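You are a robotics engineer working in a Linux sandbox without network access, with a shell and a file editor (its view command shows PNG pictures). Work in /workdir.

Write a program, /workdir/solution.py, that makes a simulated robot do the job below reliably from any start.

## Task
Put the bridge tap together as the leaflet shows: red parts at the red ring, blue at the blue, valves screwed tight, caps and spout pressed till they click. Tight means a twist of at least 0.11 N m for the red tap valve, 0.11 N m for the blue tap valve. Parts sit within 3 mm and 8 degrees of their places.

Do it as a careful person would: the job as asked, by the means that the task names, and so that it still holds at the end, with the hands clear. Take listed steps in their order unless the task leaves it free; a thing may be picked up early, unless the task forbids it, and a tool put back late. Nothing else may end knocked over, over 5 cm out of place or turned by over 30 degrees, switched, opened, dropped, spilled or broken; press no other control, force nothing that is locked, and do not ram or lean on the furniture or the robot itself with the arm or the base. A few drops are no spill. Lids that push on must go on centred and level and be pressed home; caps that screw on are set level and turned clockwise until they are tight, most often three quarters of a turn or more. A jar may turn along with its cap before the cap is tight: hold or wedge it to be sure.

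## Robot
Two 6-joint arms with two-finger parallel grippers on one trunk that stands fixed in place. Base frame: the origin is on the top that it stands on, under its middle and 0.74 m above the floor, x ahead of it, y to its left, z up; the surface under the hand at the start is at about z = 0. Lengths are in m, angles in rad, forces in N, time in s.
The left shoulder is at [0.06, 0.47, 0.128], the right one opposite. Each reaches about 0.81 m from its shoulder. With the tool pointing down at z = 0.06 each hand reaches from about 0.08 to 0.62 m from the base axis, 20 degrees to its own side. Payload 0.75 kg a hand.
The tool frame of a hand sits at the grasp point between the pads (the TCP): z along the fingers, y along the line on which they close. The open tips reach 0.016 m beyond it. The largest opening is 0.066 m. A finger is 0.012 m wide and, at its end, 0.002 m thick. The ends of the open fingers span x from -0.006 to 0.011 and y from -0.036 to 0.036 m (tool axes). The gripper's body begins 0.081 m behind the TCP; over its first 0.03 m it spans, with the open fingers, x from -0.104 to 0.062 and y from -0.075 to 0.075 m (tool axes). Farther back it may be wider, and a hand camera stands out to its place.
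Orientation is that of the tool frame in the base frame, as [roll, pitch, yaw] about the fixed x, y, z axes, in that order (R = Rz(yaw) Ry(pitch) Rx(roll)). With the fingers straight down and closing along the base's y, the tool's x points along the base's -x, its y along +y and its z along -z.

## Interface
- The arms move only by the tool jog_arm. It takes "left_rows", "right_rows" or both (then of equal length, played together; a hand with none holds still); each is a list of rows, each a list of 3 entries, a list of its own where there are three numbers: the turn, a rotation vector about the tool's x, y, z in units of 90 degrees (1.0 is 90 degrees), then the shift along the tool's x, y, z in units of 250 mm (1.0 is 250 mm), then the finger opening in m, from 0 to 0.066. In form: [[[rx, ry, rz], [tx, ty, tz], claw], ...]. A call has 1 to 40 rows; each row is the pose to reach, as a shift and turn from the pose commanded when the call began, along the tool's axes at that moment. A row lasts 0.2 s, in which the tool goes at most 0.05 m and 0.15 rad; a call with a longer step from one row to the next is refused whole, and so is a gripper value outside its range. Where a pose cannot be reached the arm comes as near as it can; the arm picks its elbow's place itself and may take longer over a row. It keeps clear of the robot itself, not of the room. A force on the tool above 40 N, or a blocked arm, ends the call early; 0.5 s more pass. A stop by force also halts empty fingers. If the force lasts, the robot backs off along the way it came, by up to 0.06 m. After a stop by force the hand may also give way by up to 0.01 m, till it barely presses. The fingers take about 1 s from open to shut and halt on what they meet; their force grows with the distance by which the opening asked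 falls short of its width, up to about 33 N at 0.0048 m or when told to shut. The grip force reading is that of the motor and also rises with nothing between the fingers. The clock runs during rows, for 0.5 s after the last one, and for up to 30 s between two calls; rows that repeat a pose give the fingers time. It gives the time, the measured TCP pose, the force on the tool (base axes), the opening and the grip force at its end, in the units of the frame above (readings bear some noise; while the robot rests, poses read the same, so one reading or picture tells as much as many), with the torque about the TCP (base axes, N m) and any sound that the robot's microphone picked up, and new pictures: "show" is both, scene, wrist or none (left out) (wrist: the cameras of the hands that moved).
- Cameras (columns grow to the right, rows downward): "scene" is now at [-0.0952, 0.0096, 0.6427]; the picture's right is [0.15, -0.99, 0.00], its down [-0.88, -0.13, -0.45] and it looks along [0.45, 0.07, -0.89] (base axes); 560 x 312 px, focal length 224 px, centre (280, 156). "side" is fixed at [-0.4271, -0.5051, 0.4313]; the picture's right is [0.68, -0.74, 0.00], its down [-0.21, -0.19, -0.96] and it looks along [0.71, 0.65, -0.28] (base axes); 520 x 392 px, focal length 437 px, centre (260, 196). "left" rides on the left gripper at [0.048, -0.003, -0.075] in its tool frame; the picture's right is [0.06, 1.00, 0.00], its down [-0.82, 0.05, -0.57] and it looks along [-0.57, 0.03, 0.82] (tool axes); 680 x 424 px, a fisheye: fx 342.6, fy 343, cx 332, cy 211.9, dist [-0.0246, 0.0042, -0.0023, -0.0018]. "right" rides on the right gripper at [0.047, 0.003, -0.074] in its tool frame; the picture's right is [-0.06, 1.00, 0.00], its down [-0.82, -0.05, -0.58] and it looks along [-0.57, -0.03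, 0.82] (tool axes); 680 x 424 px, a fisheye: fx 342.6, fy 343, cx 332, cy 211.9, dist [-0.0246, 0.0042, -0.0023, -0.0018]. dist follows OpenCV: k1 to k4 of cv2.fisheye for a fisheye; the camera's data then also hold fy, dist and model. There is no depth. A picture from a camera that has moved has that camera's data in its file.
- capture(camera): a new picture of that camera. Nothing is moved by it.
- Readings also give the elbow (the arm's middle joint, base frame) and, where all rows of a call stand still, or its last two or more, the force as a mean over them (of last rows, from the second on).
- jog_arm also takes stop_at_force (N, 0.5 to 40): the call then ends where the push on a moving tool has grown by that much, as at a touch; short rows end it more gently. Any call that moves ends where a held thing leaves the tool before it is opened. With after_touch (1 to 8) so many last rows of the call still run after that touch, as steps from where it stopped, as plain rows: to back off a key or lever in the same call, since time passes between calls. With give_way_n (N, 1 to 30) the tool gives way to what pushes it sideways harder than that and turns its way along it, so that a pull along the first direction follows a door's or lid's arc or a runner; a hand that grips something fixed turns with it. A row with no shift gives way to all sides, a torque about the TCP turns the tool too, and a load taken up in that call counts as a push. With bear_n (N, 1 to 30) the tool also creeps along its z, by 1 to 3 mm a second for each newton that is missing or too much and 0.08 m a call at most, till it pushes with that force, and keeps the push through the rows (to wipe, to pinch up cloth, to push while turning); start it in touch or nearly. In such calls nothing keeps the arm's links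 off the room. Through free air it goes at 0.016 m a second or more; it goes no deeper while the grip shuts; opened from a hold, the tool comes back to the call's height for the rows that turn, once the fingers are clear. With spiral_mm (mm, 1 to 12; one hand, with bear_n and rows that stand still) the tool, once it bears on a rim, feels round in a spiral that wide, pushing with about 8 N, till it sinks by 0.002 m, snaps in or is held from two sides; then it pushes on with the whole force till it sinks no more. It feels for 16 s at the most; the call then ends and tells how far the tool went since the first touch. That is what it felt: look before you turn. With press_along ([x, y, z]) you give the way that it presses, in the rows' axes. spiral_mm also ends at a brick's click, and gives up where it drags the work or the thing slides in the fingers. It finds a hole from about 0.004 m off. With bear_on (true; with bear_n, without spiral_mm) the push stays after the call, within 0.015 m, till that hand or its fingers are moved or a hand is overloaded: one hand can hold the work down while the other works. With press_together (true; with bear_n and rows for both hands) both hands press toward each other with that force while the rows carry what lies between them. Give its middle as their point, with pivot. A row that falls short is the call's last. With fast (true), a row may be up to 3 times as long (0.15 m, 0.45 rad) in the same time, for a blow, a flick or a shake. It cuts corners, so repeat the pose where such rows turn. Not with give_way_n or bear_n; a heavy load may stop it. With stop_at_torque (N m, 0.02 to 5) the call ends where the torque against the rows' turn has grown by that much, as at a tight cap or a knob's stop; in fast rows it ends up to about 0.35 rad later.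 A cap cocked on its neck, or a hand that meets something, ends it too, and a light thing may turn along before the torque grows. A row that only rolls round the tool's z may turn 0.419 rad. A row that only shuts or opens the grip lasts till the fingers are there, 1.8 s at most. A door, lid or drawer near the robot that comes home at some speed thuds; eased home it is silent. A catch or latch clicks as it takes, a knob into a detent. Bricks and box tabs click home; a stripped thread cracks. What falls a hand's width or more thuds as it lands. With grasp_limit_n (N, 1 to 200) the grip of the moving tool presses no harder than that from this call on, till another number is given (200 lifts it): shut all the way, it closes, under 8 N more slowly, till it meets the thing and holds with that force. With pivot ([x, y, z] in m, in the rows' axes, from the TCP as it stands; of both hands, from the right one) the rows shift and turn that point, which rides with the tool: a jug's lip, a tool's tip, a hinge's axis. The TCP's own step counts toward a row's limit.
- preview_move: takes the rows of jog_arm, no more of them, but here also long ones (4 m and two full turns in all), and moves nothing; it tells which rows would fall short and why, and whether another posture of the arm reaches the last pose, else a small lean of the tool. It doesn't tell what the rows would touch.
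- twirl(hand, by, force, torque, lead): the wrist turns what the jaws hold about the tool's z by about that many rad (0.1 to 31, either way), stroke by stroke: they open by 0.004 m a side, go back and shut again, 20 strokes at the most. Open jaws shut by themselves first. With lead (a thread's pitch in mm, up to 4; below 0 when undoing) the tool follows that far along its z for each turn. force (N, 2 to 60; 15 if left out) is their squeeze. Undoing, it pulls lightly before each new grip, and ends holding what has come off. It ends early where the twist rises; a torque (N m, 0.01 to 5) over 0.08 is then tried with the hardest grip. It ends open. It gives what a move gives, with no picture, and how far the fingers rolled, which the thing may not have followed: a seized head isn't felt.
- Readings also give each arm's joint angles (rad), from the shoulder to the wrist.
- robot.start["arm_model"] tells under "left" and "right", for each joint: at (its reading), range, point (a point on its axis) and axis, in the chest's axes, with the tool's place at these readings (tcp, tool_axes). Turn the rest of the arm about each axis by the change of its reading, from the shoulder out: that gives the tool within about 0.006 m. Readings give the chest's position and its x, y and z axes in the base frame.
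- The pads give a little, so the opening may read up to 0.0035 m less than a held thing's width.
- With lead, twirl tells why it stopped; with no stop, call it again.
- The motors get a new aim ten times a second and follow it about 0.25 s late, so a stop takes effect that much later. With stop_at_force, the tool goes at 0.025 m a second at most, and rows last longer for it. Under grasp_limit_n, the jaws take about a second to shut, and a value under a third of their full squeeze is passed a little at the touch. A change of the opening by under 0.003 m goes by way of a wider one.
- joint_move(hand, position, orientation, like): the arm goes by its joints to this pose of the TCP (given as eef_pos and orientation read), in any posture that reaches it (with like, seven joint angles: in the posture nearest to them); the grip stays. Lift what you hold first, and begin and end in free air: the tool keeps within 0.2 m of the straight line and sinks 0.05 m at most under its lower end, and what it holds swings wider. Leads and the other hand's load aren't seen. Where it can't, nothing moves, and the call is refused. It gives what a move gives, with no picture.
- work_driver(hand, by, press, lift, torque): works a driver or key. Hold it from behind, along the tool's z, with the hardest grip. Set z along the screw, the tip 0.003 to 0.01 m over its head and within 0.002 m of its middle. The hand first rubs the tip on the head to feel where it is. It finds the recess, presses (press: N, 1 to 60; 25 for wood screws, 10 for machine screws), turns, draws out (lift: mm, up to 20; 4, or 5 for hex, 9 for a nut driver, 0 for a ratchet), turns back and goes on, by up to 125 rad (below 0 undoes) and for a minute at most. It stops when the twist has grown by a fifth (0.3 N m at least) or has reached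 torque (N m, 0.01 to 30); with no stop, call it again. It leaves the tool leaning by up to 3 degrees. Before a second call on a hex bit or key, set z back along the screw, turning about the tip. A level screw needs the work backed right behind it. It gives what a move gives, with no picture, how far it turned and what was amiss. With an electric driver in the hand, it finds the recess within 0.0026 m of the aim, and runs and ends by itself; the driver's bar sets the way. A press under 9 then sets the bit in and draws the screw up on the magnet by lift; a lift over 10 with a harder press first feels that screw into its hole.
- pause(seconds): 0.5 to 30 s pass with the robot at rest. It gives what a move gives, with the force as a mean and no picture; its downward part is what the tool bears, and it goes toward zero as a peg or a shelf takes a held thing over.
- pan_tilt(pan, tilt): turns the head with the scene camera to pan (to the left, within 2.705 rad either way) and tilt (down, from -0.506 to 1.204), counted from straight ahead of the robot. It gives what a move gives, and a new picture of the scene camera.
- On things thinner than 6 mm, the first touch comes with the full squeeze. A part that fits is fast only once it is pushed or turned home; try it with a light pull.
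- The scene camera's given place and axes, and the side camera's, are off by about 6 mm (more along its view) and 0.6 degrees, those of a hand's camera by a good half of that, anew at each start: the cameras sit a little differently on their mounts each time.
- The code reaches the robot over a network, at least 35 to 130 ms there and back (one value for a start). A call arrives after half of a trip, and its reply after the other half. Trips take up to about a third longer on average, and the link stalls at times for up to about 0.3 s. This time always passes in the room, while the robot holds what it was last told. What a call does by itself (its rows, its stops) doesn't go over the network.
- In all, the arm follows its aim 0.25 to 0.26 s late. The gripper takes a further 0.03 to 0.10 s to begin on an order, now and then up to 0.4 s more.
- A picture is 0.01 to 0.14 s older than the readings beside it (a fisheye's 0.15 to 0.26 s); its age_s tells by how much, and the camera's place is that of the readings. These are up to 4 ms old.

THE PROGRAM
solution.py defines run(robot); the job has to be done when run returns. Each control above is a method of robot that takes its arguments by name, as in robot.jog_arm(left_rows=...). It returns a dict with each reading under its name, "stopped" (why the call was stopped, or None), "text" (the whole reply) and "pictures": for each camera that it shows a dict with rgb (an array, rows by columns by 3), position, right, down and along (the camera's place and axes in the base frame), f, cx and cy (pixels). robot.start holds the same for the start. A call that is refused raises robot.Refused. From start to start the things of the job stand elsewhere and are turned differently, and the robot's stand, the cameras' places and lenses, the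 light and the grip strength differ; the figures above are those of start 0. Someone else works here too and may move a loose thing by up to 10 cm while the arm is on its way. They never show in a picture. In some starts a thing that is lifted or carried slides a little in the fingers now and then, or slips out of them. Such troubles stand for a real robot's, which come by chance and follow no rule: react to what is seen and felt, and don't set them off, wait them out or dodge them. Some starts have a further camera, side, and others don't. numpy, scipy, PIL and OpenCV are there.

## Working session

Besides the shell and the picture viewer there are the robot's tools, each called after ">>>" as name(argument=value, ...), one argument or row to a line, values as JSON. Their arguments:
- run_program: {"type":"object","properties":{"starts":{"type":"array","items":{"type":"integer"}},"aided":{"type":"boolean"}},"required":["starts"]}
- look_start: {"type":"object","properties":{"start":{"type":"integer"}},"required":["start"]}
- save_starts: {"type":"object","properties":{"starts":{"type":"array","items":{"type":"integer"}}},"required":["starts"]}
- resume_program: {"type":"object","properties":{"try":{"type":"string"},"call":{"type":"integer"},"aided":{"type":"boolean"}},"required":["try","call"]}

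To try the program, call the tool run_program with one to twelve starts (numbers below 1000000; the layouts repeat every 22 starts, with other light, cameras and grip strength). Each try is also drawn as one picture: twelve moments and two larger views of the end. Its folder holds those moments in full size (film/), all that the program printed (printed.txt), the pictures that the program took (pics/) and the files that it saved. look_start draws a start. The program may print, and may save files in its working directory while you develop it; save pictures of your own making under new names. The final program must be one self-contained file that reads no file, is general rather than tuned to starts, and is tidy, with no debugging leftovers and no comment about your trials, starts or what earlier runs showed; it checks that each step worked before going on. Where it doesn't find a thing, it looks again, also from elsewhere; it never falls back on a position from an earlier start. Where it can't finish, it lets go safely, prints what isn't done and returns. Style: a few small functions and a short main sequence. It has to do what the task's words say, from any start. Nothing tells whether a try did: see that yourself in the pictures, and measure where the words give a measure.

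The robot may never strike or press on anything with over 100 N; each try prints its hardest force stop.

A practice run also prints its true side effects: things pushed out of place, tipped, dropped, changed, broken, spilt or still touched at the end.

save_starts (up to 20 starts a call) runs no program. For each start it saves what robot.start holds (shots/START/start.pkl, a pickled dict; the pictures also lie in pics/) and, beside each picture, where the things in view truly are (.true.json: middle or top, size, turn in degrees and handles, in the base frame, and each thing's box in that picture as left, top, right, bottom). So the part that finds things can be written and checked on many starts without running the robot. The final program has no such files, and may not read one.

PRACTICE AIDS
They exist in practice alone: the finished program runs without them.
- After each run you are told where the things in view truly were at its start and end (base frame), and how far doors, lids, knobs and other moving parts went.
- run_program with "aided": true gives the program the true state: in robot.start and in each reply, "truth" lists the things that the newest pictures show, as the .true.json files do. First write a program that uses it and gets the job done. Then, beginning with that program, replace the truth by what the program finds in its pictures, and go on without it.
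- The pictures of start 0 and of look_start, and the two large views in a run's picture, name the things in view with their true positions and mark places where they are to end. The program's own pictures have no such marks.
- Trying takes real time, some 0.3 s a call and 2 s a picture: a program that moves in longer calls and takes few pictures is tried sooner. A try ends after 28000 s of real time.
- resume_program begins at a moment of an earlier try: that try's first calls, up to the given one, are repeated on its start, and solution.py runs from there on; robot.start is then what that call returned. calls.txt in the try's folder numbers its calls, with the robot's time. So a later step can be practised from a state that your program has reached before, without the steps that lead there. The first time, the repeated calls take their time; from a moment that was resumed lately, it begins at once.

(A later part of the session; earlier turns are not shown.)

```bash
cd /workdir && ls . dev tools src runs && cat dev/base.py && cat src/10_geometry.py && cat tools/ak.py
```

```text
.:
dev
pics
runs
shots
solution.py
src
start0
tools
v

dev:
base.py
e1.py
e2.py
e3.py
e4.py

runs:
003_start0
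004_start0
005_start0
005_start1
005_start22
005_start3
006_start4

src:
10_geometry.py

tools:
a1.py
a10.py
a2.py
a3.py
a4.py
a5.py
a6.py
a7.py
a8.py
a9.py
ak.py
cam.py
fit.py
kin.py
mont.py
truth.py
import pickle, time
import numpy as np, cv2
from scipy.spatial.transform import Rotation as Rot
np.set_printoptions(precision=4, suppress=True, linewidth=160)
LOG=[]
OUT=open('out.txt','w')
import builtins
def print(*a,**k): builtins.print(*a,file=OUT,flush=True,**k)
class Rec:
    def __init__(s, robot):
        s.r=robot; s.start=robot.start; s.Refused=robot.Refused; s.last=robot.start
        LOG.append(('start',{},robot.start))
    def __getattr__(s,name):
        f=getattr(s.r,name)
        def g(**k):
            out=f(**k); LOG.append((name,k,out))
            if 'left_eef_pos' in out or 'right_eef_pos' in out: s.last={**s.last,**out}
            return out
        return g
def dump():
    pickle.dump(LOG,open('log.pkl','wb'))
def down(yaw=0., tilt=0.):
    return Rot.from_euler('z',yaw).as_matrix()@Rot.from_euler('y',-tilt).as_matrix()@np.diag([-1.,1,-1])
class Arm:
    def __init__(s,r,name):
        s.r=r; s.n=name; s.cp,s.cR=s.pose(); s.claw=0.066
    def pose(s):
        d=s.r.last
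        return np.array(d[s.n+'_eef_pos']),Rot.from_euler('xyz',d[s.n+'_orientation']).as_matrix()
    def rows(s,p,R,step=0.04,turn=0.13,hold=0):
        t=s.cR.T@(p-s.cp); w=Rot.from_matrix(s.cR.T@R).as_rotvec()
        n=int(max(1,np.ceil(np.linalg.norm(t)/step),np.ceil(np.linalg.norm(w)/turn)))
        fr=list(np.arange(1,n+1)/n)+[1.]*hold
        return [[(w*f/(np.pi/2)).tolist(),(t*f/0.25).tolist(),float(s.claw)] for f in fr]
    def go(s,p=None,R=None,claw=None,step=0.04,turn=0.13,hold=0,**k):
        p=s.cp if p is None else np.array(p,float); R=s.cR if R is None else R
        if claw is not None: s.claw=claw
        out=s.r.jog_arm(**{s.n+'_rows':s.rows(p,R,step,turn,hold)},**k)
        s.cp,s.cR=p,R
        s.report(out)
        return out
    def report(s,out):
        mp,mR=s.pose()
        print(len(LOG)-1,s.n,'t',out['time_s'],'cmd',s.cp,'err mm',(mp-s.cp)*1e3,'deg',np.degrees(Rot.from_matrix(mR@s.cR.T).as_rotvec()).round(2),'F',out[s.n+'_force'],'T',out[s.n+'_ft_torque'],'w',out[s.n+'_grip_width'],out[s.n+'_gripper_force'],out['stopped'])
    def jm(s,p,R,**k):
        out=s.r.joint_move(hand=s.n,position=list(map(float,p)),orientation=Rot.from_matrix(R).as_euler('xyz').tolist(),**k)
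        s.cp,s.cR=np.array(p,float),R; s.report(out); return out
    def cap(s):
        return s.r.capture(camera=s.n)
def things(out,name):
    return [t for t in out['truth'] if name in t['name']]
def run(robot):
    r=Rec(robot)
    try: main(r)
    finally: dump()
import itertools

import cv2
import numpy as np
from scipy import ndimage
from scipy.optimize import least_squares
from scipy.spatial.transform import Rotation

MM = 1e-3
DEG = np.pi / 180
UP = np.array([0.0, 0.0, 1.0])


class Trouble(Exception):
    """A step did not work out."""


# ---------------------------------------------------------------- poses (4 x 4 matrices)

def frame(place=(0, 0, 0), turn=(0, 0, 0)):
    """The pose with this origin and rotation vector; takes stacks as well."""
    place, turn = np.broadcast_arrays(np.asarray(place, float), np.asarray(turn, float))
    pose = np.zeros(place.shape[:-1] + (4, 4))
    pose[..., :3, :3] = Rotation.from_rotvec(turn.reshape(-1, 3).copy()).as_matrix().reshape(place.shape + (3,))
    pose[..., :3, 3], pose[..., 3, 3] = place, 1
    return pose


def about(axis, angle):
    return frame(turn=np.multiply.outer(angle, np.eye(3)["xyz".index(axis)]))


def inverse(pose):
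    return np.linalg.inv(pose)


def origin(pose):
    return pose[..., :3, 3]


def apply(pose, points):
    return np.asarray(points) @ pose[:3, :3].T + pose[:3, 3]


def nudged(pose, change):
    """The pose shifted by change[:3] and turned about its own origin by change[3:]."""
    out = frame(turn=change[3:]) @ pose
    out[:3, 3] = origin(pose) + change[:3]
    return out


def difference(pose, other):
    """The change that nudges other onto pose."""
    turn = Rotation.from_matrix(pose[:3, :3] @ other[:3, :3].T).as_rotvec()
    return np.r_[origin(pose) - origin(other), turn]


def length(vectors):
    return np.linalg.norm(vectors, axis=-1)


def unit(vectors):
    return vectors / (length(vectors)[..., None] + 1e-12)


def bearing(vector):
    return np.arctan2(vector[..., 1], vector[..., 0])


def lean(pose):
    """The angle between a pose's z axis and the vertical."""
    return np.arccos(np.clip(pose[..., 2, 2], -1, 1))


def wrapped(angle, period=2 * np.pi):
    return (angle + period / 2) % period - period / 2
import numpy as np
from scipy.spatial.transform import Rotation as Rot
L1,L2,L3,B=np.hypot(.3,.06),.3,.1997,np.arctan2(.06,.3)
def ik(p,R,h,near):
    w=p-R[:,2]*L3-[.06,.47 if h=='left' else -.47,.128]; d=np.linalg.norm(w)
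    bend=np.arccos(np.clip((d*d-L1*L1-L2*L2)/(2*L1*L2),-1,1))
    lean=np.arctan2(np.hypot(*w[:2]),w[2])-np.arctan2(L2*np.sin(bend),L1+L2*np.cos(bend))
    a=np.arctan2(w[1],w[0]); W=Rot.from_euler('ZY',[a,lean+bend]).as_matrix().T@R
    return np.r_[a,lean-B,bend+B,Rot.from_matrix(W).as_euler('ZYZ')]
SG={'left':np.array([-1,1,1,-1,1,-1]),'right':np.ones(6)}
```

```bash
cd /workdir && cat tools/fit.py && cat tools/cam.py && cat tools/kin.py && cat tools/truth.py tools/mont.py
```

```text
import numpy as np, cv2
from scipy.spatial.transform import Rotation as Rot
from cam import *
def turn(v): return Rot.from_rotvec(v).as_matrix()
def segs(P): return np.stack([P[:-1],P[1:]],1)
def ring(c,r,n=36,a0=0,a1=2*np.pi):
    a=np.linspace(a0,a1,n+1); r=r/np.cos((a[1]-a[0])/2)
    return segs(np.c_[c[0]+r*np.cos(a),c[1]+r*np.sin(a),np.full(n+1,c[2])])
def line(a,b,n): return segs(np.linspace(a,b,n+1))
def rect(a,b,z,n=20):
    C=np.array([[-a,-b,z],[a,-b,z],[a,b,z],[-a,b,z],[-a,-b,z]]); return np.vstack([line(C[i],C[i+1],n) for i in range(4)])
def sample(im,uv,mode=cv2.INTER_LINEAR):
    uv=np.asarray(uv,np.float32); sh=uv.shape[:-1]; u=uv.reshape(-1,uv.shape[-2],2)
    return cv2.remap(im,u,None,mode).reshape(sh+im.shape[2:])
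class Shot:
    def __init__(s,p,mask=None):
        s.p=p; s.R=axes(p); s.t=np.array(p['position']); s.rgb=p['rgb']
        f=p['rgb'].astype(np.float32); f=f/np.median(f[:150,100:580].mean(2))
        l=np.log(cv2.GaussianBlur(f,(0,0),0.7).mean(2)+0.5)
        c=np.log(cv2.GaussianBlur(f,(0,0),1.2)+0.25)
        s.F=np.dstack([l*1.5,(c[...,0]-c[...,1])*4,(c[...,1]-c[...,2])*3])
        s.gx=cv2.Sobel(s.F,-1,1,0,scale=1/8); s.gy=cv2.Sobel(s.F,-1,0,1,scale=1/8)
        m=np.zeros(f.shape[:2],np.float32); cv2.circle(m,(332,212),345,1,-1); m[:3]=m[-3:]=0; m[:,:3]=m[:,-3:]=0
        if mask is None:
            cv2.fillPoly(m,[np.array([[0,215],[95,200],[225,125],[250,170],[190,424],[0,424]]),np.array([[680,215],[560,200],[425,130],[410,180],[480,424],[680,424]])],0)
        else: m*=mask
        s.free=m; s.maps={}
    def edges(s,blur):
        if 0 not in s.maps:
            xx,xy,yy=(s.gx**2).sum(2),(s.gx*s.gy).sum(2),(s.gy**2).sum(2)
            e=xx+yy; w=s.free/(e+0.05**2)
            s.maps[0]=np.dstack([(xx-yy)*w,2*xy*w])
        if blur not in s.maps: s.maps[blur]=cv2.GaussianBlur(s.maps[0],(0,0),blur)
        return s.maps[blur]
def linear(s,fn,x,sig):
    uv=lambda x: projc(s.p,fn(x).reshape(-1,3)).reshape(-1,2,2)
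    u=uv(x); d=u[:,1]-u[:,0]; d/=np.linalg.norm(d,axis=1,keepdims=True)+1e-9; m=u.mean(1)
    J=np.stack([(uv(x+e*1e-2).mean(1)-m)*1e2 for e in np.diag(sig)],-1)
    return m,np.c_[d[:,1],-d[:,0]],J
def search(s,fn,x0,sig,blurs=(8,8,4,4,4,2,2,2,1,1),N=1500):
    rng=np.random.default_rng(0); z=np.zeros(len(x0)); el=None
    for b in blurs:
        m,n,J=linear(s,fn,x0+z*sig,sig)
        if el is None: Z=rng.normal(size=(N*2,len(z)))
        else:
            i=rng.integers(len(el),size=(3,N)); Z=np.vstack([el,el[i[0]]+0.5*(el[i[1]]-el[i[2]])*rng.uniform(0,1.5,(N,1))+rng.normal(size=(N,len(z)))*0.01*b])
        uv=m+((Z-z)@J.reshape(-1,len(z)).T).reshape(len(Z),-1,2)
        o=np.c_[n[:,0]**2-n[:,1]**2,2*n[:,0]*n[:,1]].astype(np.float32)
        sc=sample(s.edges(b),uv).reshape(len(Z),-1)@o.ravel()/len(m)
        sc=sc*np.exp(-0.01*(Z**2).sum(1))
        k=np.argsort(-sc)[:N//20]; el=Z[k]; z=el[0]
    return x0+z*sig,sc[k[0]]
def measure(s,m,n,reach):
    o=np.arange(-reach,reach+.01,.25); uv=m[:,None]+n[:,None]*o[None,:,None]
    g=sample(s.gx,uv,cv2.INTER_CUBIC)*n[:,0,None,None]+sample(s.gy,uv,cv2.INTER_CUBIC)*n[:,1,None,None]
    e=np.linalg.norm(g,axis=2); peak=np.zeros_like(e); peak[:,1:-1]=(e[:,1:-1]>e[:,:-2])&(e[:,1:-1]>=e[:,2:])
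    q=peak*e**2/(e**2+0.04**2)*sample(s.free,uv); j=(q*np.sqrt(e)*np.exp(-(o/reach)**2)).argmax(1)
    return o[j],q[np.arange(len(j)),j]
def refine(s,fn,x,x0,sig,reaches=(4,3,2,2)):
    for reach in reaches:
        m,n,J=linear(s,fn,x,sig); A=np.einsum('ni,nip->np',n,J); d,q=measure(s,m,n,reach); z=np.zeros(len(x))
        for _ in range(8):
            w=q/(1+((d-A@z)/(reach/3))**2); H=A.T@(A*w[:,None])/4+np.eye(len(x))
            z=np.linalg.solve(H,A.T@(w*d)/4-(x-x0)/sig)
        x=x+z*sig
    vis=sample(s.free,m[None])[0].sum()
    return x,w.sum()/max(vis,1),np.linalg.inv(H)*np.outer(sig,sig)
def draw(s,S,im=None,k=1,col=(0,255,0)):
    if im is None: im=cv2.resize(np.ascontiguousarray(s.rgb[...,::-1]),None,fx=k,fy=k,interpolation=cv2.INTER_CUBIC)
    for u in projc(s.p,S.mean(1)): cv2.circle(im,tuple(((u+.5)*k-.5).round().astype(int)),1 if k>1 else 1,col,-1)
    return im
import numpy as np, cv2
from scipy.spatial.transform import Rotation as Rot
def axes(p):
    R=np.array([p['right'],p['down'],p['along']]).T
    u,_,v=np.linalg.svd(R); return u@v
def projc(p,X):
    X=np.atleast_2d(X)
    if 'dist' in p:
        r=np.hypot(X[:,0],X[:,1])+1e-12; th=np.arctan2(r,X[:,2]); k=p['dist']
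        d=th*(1+k[0]*th**2+k[1]*th**4+k[2]*th**6+k[3]*th**8)/r
        return np.c_[p['cx']+p['f']*X[:,0]*d,p['cy']+p['fy']*X[:,1]*d]
    return np.c_[p['cx']+p['f']*X[:,0]/X[:,2],p['cy']+p['f']*X[:,1]/X[:,2]]
def proj(p,X,R=None,t=None):
    R=axes(p) if R is None else R; t=np.array(p['position']) if t is None else t
    return projc(p,(np.atleast_2d(X)-t)@R)
def rayc(p,uv):
    uv=np.atleast_2d(uv).astype(float)
    x=(uv[:,0]-p['cx'])/p['f']; y=(uv[:,1]-p['cy'])/p.get('fy',p['f'])
    if 'dist' not in p:
        v=np.c_[x,y,np.ones_like(x)]; return v/np.linalg.norm(v,axis=1,keepdims=True)
    d=np.hypot(x,y)+1e-12; th=d.copy(); k=p['dist']
    for _ in range(8): th=d/(1+k[0]*th**2+k[1]*th**4+k[2]*th**6+k[3]*th**8)
    return np.c_[x/d*np.sin(th),y/d*np.sin(th),np.cos(th)]
import numpy as np
from scipy.spatial.transform import Rotation as Rot
class Kin:
    def __init__(s,m):
        k=[0,1,3,4,5,6]
        s.at=np.array(m['at'])[k]; s.pt=np.array(m['point'])[k]+[0,0,0.128]; s.ax=np.array(m['axis'])[k]; s.ax/=np.linalg.norm(s.ax,axis=1)[:,None]
        s.p=np.array(m['tcp'])+[0,0,0.128]; s.R=Rot.from_matrix(np.array(m['tool_axes']).T).as_matrix(); s.rng=np.array(m['range'])[k]
    def fk(s,q,jac=False):
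        R=np.eye(3); t=np.zeros(3); A=[];P=[]
        for i in range(6):
            A.append(R@s.ax[i]); P.append(R@s.pt[i]+t)
            Ri=Rot.from_rotvec(s.ax[i]*(q[i]-s.at[i])).as_matrix()
            t=t+R@(s.pt[i]-Ri@s.pt[i]); R=R@Ri
        p=R@s.p+t
        if jac:
            A=np.array(A); return p,R@s.R,np.vstack([np.cross(A,p-np.array(P)).T,A.T])
        return p,R@s.R
    def ik(s,p,R,q):
        q=np.array(q,float)
        for _ in range(30):
            a,B,J=s.fk(q,True); e=np.r_[p-a,Rot.from_matrix(R@B.T).as_rotvec()]
            if np.abs(e).max()<1e-7: break
            q+=np.linalg.solve(J.T@J+1e-8*np.eye(6),J.T@e)
        return q
def Q(o,h): return np.array(o[h+'_joint angles'])[[0,1,3,4,5,6]]
def pose(o,h): return np.array(o[h+'_eef_pos']),Rot.from_euler('xyz',o[h+'_orientation']).as_matrix()
import json,glob,pickle
def truth(s):
    out={}
    for f in sorted(glob.glob(f'/workdir/shots/{s}/pics/*.true.json')):
        for t in json.load(open(f))['things']:
            out[(t['name'],tuple(t['centre']))]=t
    return list(out.values())
def start(s): return pickle.load(open(f'/workdir/shots/{s}/start.pkl','rb'))
import sys,cv2,numpy as np
def mont(ims,cols,out='/workdir/v/a.png',labels=None,scale=1):
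    ims=[cv2.imread(i) if isinstance(i,str) else i.copy() for i in ims]
    if scale!=1: ims=[cv2.resize(i,None,fx=scale,fy=scale,interpolation=cv2.INTER_CUBIC if scale>1 else cv2.INTER_AREA) for i in ims]
    h=max(i.shape[0] for i in ims); w=max(i.shape[1] for i in ims)
    rows=-(-len(ims)//cols); M=np.zeros((rows*h,cols*w,3),np.uint8)
    for k,i in enumerate(ims):
        i=np.ascontiguousarray(i)
        if labels: cv2.putText(i,str(labels[k]),(3,13),0,0.45,(0,255,255),1,cv2.LINE_AA)
        M[k//cols*h:k//cols*h+i.shape[0],k%cols*w:k%cols*w+i.shape[1]]=i
    cv2.imwrite(out,M)
if __name__=='__main__':
    mont(sys.argv[3:],int(sys.argv[1]),scale=float(sys.argv[2]),labels=[a.split('/')[-1] for a in sys.argv[3:]])
```

View /workdir/start0/pics/000_scene.png

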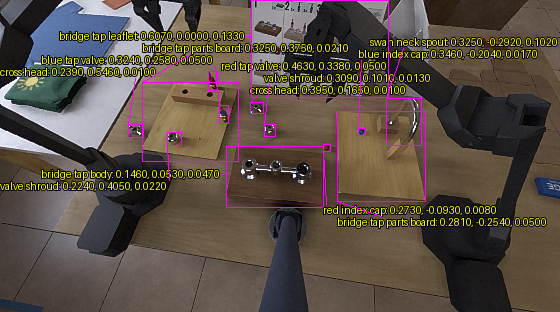

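```bash
cd /workdir && ls runs/003_start0/pics runs/004_start0/pics && cat dev/e2.py | head -60
```

```text
runs/003_start0/pics:
000_left.json
000_left.png
000_right.json
000_right.png
000_scene.json
000_scene.png
000_side.json
000_side.png
002_right.json
002_right.png
004_right.json
004_right.png
006_right.json
006_right.png
009_right.json
009_right.png
011_right.json
011_right.png
013_right.json
013_right.png
016_right.json
016_right.png
020_scene.json
020_scene.png
021_side.json
021_side.png
022_scene.json
022_scene.png
024_left.json
024_left.png
026_left.json
026_left.png
028_left.json
028_left.png
031_left.json
031_left.png
033_left.json
033_left.png
036_left.json
036_left.png

runs/004_start0/pics:
000_left.json
000_left.png
000_right.json
000_right.png
000_scene.json
000_scene.png
000_side.json
000_side.png
003_right.json
003_right.png
006_right.json
006_right.png
008_right.json
008_right.png
010_right.json
010_right.png
012_right.json
012_right.png
015_right.json
015_right.png
017_right.json
017_right.png
021_right.json
021_right.png
024_right.json
024_right.png
027_left.json
027_left.png
029_left.json
029_left.png
032_left.json
032_left.png
036_left.json
036_left.png
039_left.json
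039_left.png
041_left.json
041_left.png
046_left.json
046_left.png
048_left.json
048_left.png
050_left.json
050_left.png
def main(r):
    L,Rr=Arm(r,'left'),Arm(r,'right')
    Rr.jm([0.30,-0.12,0.26],down(0))
    # spout
    Rr.go([0.30,-0.29,0.26],down(0),hold=1); Rr.cap()
    Rr.go([0.325,-0.28,0.23],down(-1.5),hold=1); Rr.cap()
    Rr.go([0.325,-0.20,0.20],down(-1.5),hold=1); Rr.cap()
    Rr.go([0.325,-0.17,0.13],down(-1.5,0.3),hold=1); Rr.cap()
    Rr.go([0.275,-0.093,0.06],down(-1.5,0.),hold=1); Rr.cap()
    Rr.go([0.275,-0.085,0.03],down(-1.5,0.),hold=1); Rr.cap()
    Rr.go([0.275,-0.085,0.03],down(-1.5,0.4),hold=1); Rr.cap()
    Rr.go([0.275,-0.085,0.26],down(0,0),hold=1)
    Rr.go([0.30,-0.42,0.26],down(1.5,0),hold=1); Rr.cap()
    Rr.go([0.33,-0.42,0.12],down(1.5,0.6),hold=1); Rr.cap()
    L.jm([0.324,0.28,0.2],down(-1.2))
    L.go([0.324,0.265,0.11],hold=1); L.cap()
    L.go([0.324,0.262,0.06],hold=1); L.cap()
    L.go([0.318,0.278,0.06],down(-1.2,0.6),hold=1); L.cap()
    L.go([0.318,0.278,0.14],down(-1.2,0.),hold=1)
    for c in ([0.395,0.165],[0.309,0.101]):
        c=np.array(c); u=np.array([np.cos(-1.2),np.sin(-1.2)])
        L.go([*c,0.14],down(-1.2),hold=1)
        L.go([*(c+0.025*u),0.045],hold=1); L.cap()
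        L.go([*(c-0.0*u),0.045],hold=1); L.cap()
        L.go([*(c-0.01*u),0.05],down(-1.2,0.4),hold=1); L.cap()
        L.go([*c,0.14],down(-1.2),hold=1)
    p=np.array([0.26,0.0,0.16]); L.go(p)
    for ax in range(3):
        for d in (2,2,2,2,2,2,-1,-1,-1,-1,-2,-2,-2,-2,-2,-2,1,1,1,1):
            p=p.copy(); p[ax]+=d*1e-3; L.go(p)
```

```bash
cd /workdir && python3 tools/mont.py 3 0.75 runs/004_start0/pics/{003,006,008,010,015,024}_right.png runs/004_start0/pics/{027,029,032,036,041,046}_left.png
```

```text
(no output)
```

View /workdir/v/a.png

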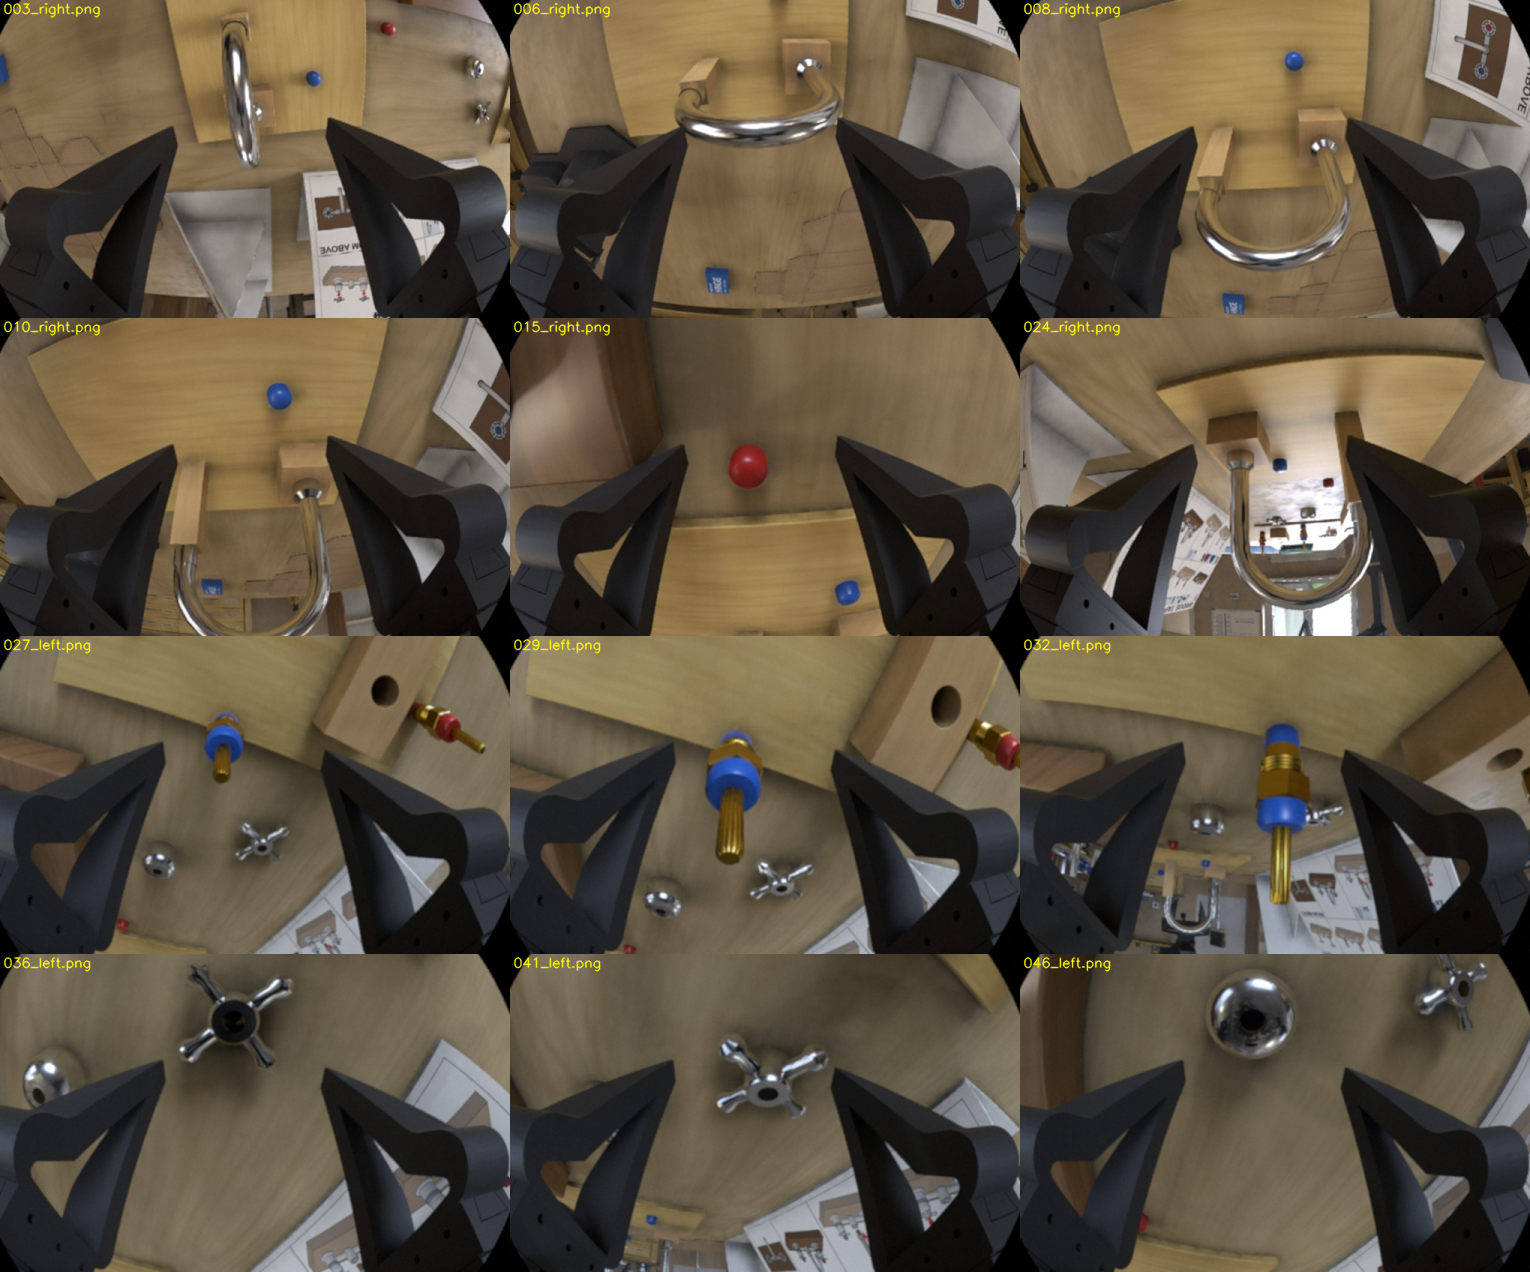

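```bash
cd /workdir && python3 tools/mont.py 3 0.75 runs/003_start0/pics/{002,004,006,009,011,013,016}_right.png runs/003_start0/pics/022_scene.png runs/003_start0/pics/021_side.png; cat tools/a10.py | head -80; cat tools/a8.py | head -80
```

```text
import sys,pickle,time; sys.path.insert(0,'/workdir/tools')
from fit import *; from kin import *; from truth import start
from scipy.optimize import least_squares
np.set_printoptions(precision=2,suppress=True,linewidth=190)
out=pickle.load(open('v/err.pkl','rb'))
C={(0,'left'):[1.33,1.57,-1.72,-.21,.02,.13],(0,'right'):[8.44,.03,-4.89,-.06,.09,.08],(22,'left'):[-1.7,-4.08,1.48,.05,.2,-.09],(22,'right'):[-3.62,2.76,3.49,-.16,.21,-.08],(1,'left'):[2.49,.06,-5.71,-.03,-.08,.05],(1,'right'):[2.02,-.25,.72,-.1,-.25,.07],(3,'left'):[.23,-.63,-4.03,.11,0,-.16],(3,'right'):[-3.06,3.27,7.53,-.27,-.18,.24]}
for s in (0,22,1,3):
  for h in ('left','right'):
    K=Kin(start(s)['arm_model'][h]); D=[d for d in out if d[0]==s and d[1]==h and d[4]>0.45]
    A=[];Y=[]
    for d in D:
        p,R,J=K.fk(Q(d[2],h),True); M=np.zeros((6,6)); M[:3,:3]=R; M[3:,3:]=R
        g=J[3:,3:].T@R[:,1]
        A.append(np.hstack([J,M,np.eye(6)[:,:3],J[:,3:5]*g[:2]])); Y.append(np.r_[d[3][3:],d[3][:3]]-M@(np.array(C[s,h])*np.repeat([1e-3,.01745],3)))
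    A=np.array(A);Y=np.array(Y); W=np.array([1,1,1,.1,.1,.1])*1e3
    for nm,sg in (('joint',np.r_[[.05]*6,[.0003]*3,[.002]*3,[.0001]*3,1e-5,1e-5]),('+flex',np.r_[[.05]*6,[.0003]*3,[.002]*3,[.0001]*3,.02,.02]),('+base',np.r_[[.05]*6,[.0003]*3,[.002]*3,[.02]*3,.02,.02])):
        r=least_squares(lambda x:np.r_[((A@x-Y)*W).ravel(),x/sg*.7],np.zeros(17),loss='soft_l1',x_scale=sg); e=A@r.x-Y
        print(s,h[0],nm,'%.1f'%r.cost,'dq',np.degrees(r.x[:6]),'tool',r.x[6:9]*1e3,'base',r.x[12:15]*1e3,'flex',r.x[15:]*1e3,'mad',1.48*np.median(abs(e),0)*1e3)
import sys,pickle,time; sys.path.insert(0,'/workdir/tools')
from fit import *; from kin import *; from mont import *; from truth import start
np.set_printoptions(precision=2,suppress=True,linewidth=190)
def mount(p,o,h):
    t,R=pose(o,h); return R.T@(np.array(p['position'])-t),R.T@axes(p)
L=pickle.load(open('runs/006_start4/log.pkl','rb'))
V=[(4,h,p,o) for n,k,o in L[4:18] for h,p in o['pictures'].items()]
print([ (v[1],v[3][v[1]+'_grip_width']) for v in V])
P=np.array([[14,17,-15],[7.3,1.9,18.5],[6.5,1.3,19.6],[-2,.8,18.3],[-3.5,1,16],[-24,6.4,-45],[5,6.8,-26],[9,7.2,-41],[10,7.3,-43],[15.8,7.1,-49],[15.5,8.7,-55],[3,8.4,-55.2]])*1e-3
N=[14,6,20,5,5,6]
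def fingers(P,w):
    S=np.vstack([line(P[2*i],P[2*i+1],n) for i,n in enumerate(N[:6 if w>0.05 else 3])])+[0,w/2,0]
    return np.vstack([S,S*[1,-1,1]])
G={}
for v in V+[(s,h,start(s)['pictures'][h],start(s)) for s in range(40) for h in('left','right')]: G.setdefault(v[:2],[]).append(v[2:])
K={(0,'left'):(.88,1.68,-.5,-.29),(0,'right'):(7.71,.16,0,.46),(22,'left'):(-1.89,-3.61,.03,.29),(22,'right'):(-4.23,2.75,-.31,.69),(1,'left'):(2.21,0,.15,-.14),(1,'right'):(2.53,-.94,-.18,-.22),(3,'left'):(.69,-1.81,.19,.15),(3,'right'):(-1.8,2.76,-.4,-.29)}
sig=np.array([.005]*3+[.003,.003,.004]); X={}
for it in range(8):
    HH=np.zeros((P.size,)*2); gg=np.zeros(P.size); qs=[]
    for key,vs in G.items():
        H=0;g=0
        for j,(p,o) in enumerate(vs):
            h=key[1]; sh=Shot(p,1); t,R=mount(p,o,h); w=o[h+'_grip_width']
            f=lambda y:((fingers(y[6:].reshape(-1,3),w)-y[3:6])@turn(y[:3])-t)@R
            fn=lambda x:f(np.r_[x,P.ravel()])
            if j==0:
                if it==0: X[key]=search(sh,fn,np.zeros(6),sig)[0]
                X[key],q,C=refine(sh,fn,X[key],np.zeros(6),sig); qs.append(q)
            m,n,J=linear(sh,f,np.r_[X[key],P.ravel()],np.r_[sig,np.full(P.size,1e-3)]); A=np.einsum('ni,nip->np',n,J); d,wt=measure(sh,m,n,4); wt=wt/(1+(d/2)**2)/4*(4 if len(vs)>1 else 1)
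            H=H+A.T@(A*wt[:,None]); g=g+A.T@(wt*d)
        H[:6,:6]+=np.eye(6); g[:6]-=X[key]/sig
        if key in K:
            for i,v,sd in zip((3,4,0,1),np.array(K[key])*[1e-3,1e-3,.01745,.01745],(1e-4,1e-4,.002,.002)):
                H[i,i]+=(sig[i]/sd)**2; g[i]+=(v-X[key][i])*sig[i]/sd**2
        Km=H[6:,:6]@np.linalg.inv(H[:6,:6]); HH+=H[6:,6:]-Km@H[:6,6:]; gg+=g[6:]-Km@g[:6]
    XX=np.array(list(X.values())); print(np.mean(qs),np.min(qs),XX.mean(0)*1e3,XX.std(0)*1e3)
    if it<7: P=P+np.linalg.solve(HH+np.eye(P.size)*.3,gg).reshape(-1,3)*1e-3
print((P*1e3).round(1).tolist())
for k in K: print(k,X[k][3:]*1e3,np.degrees(X[k][:3]),K[k])
```

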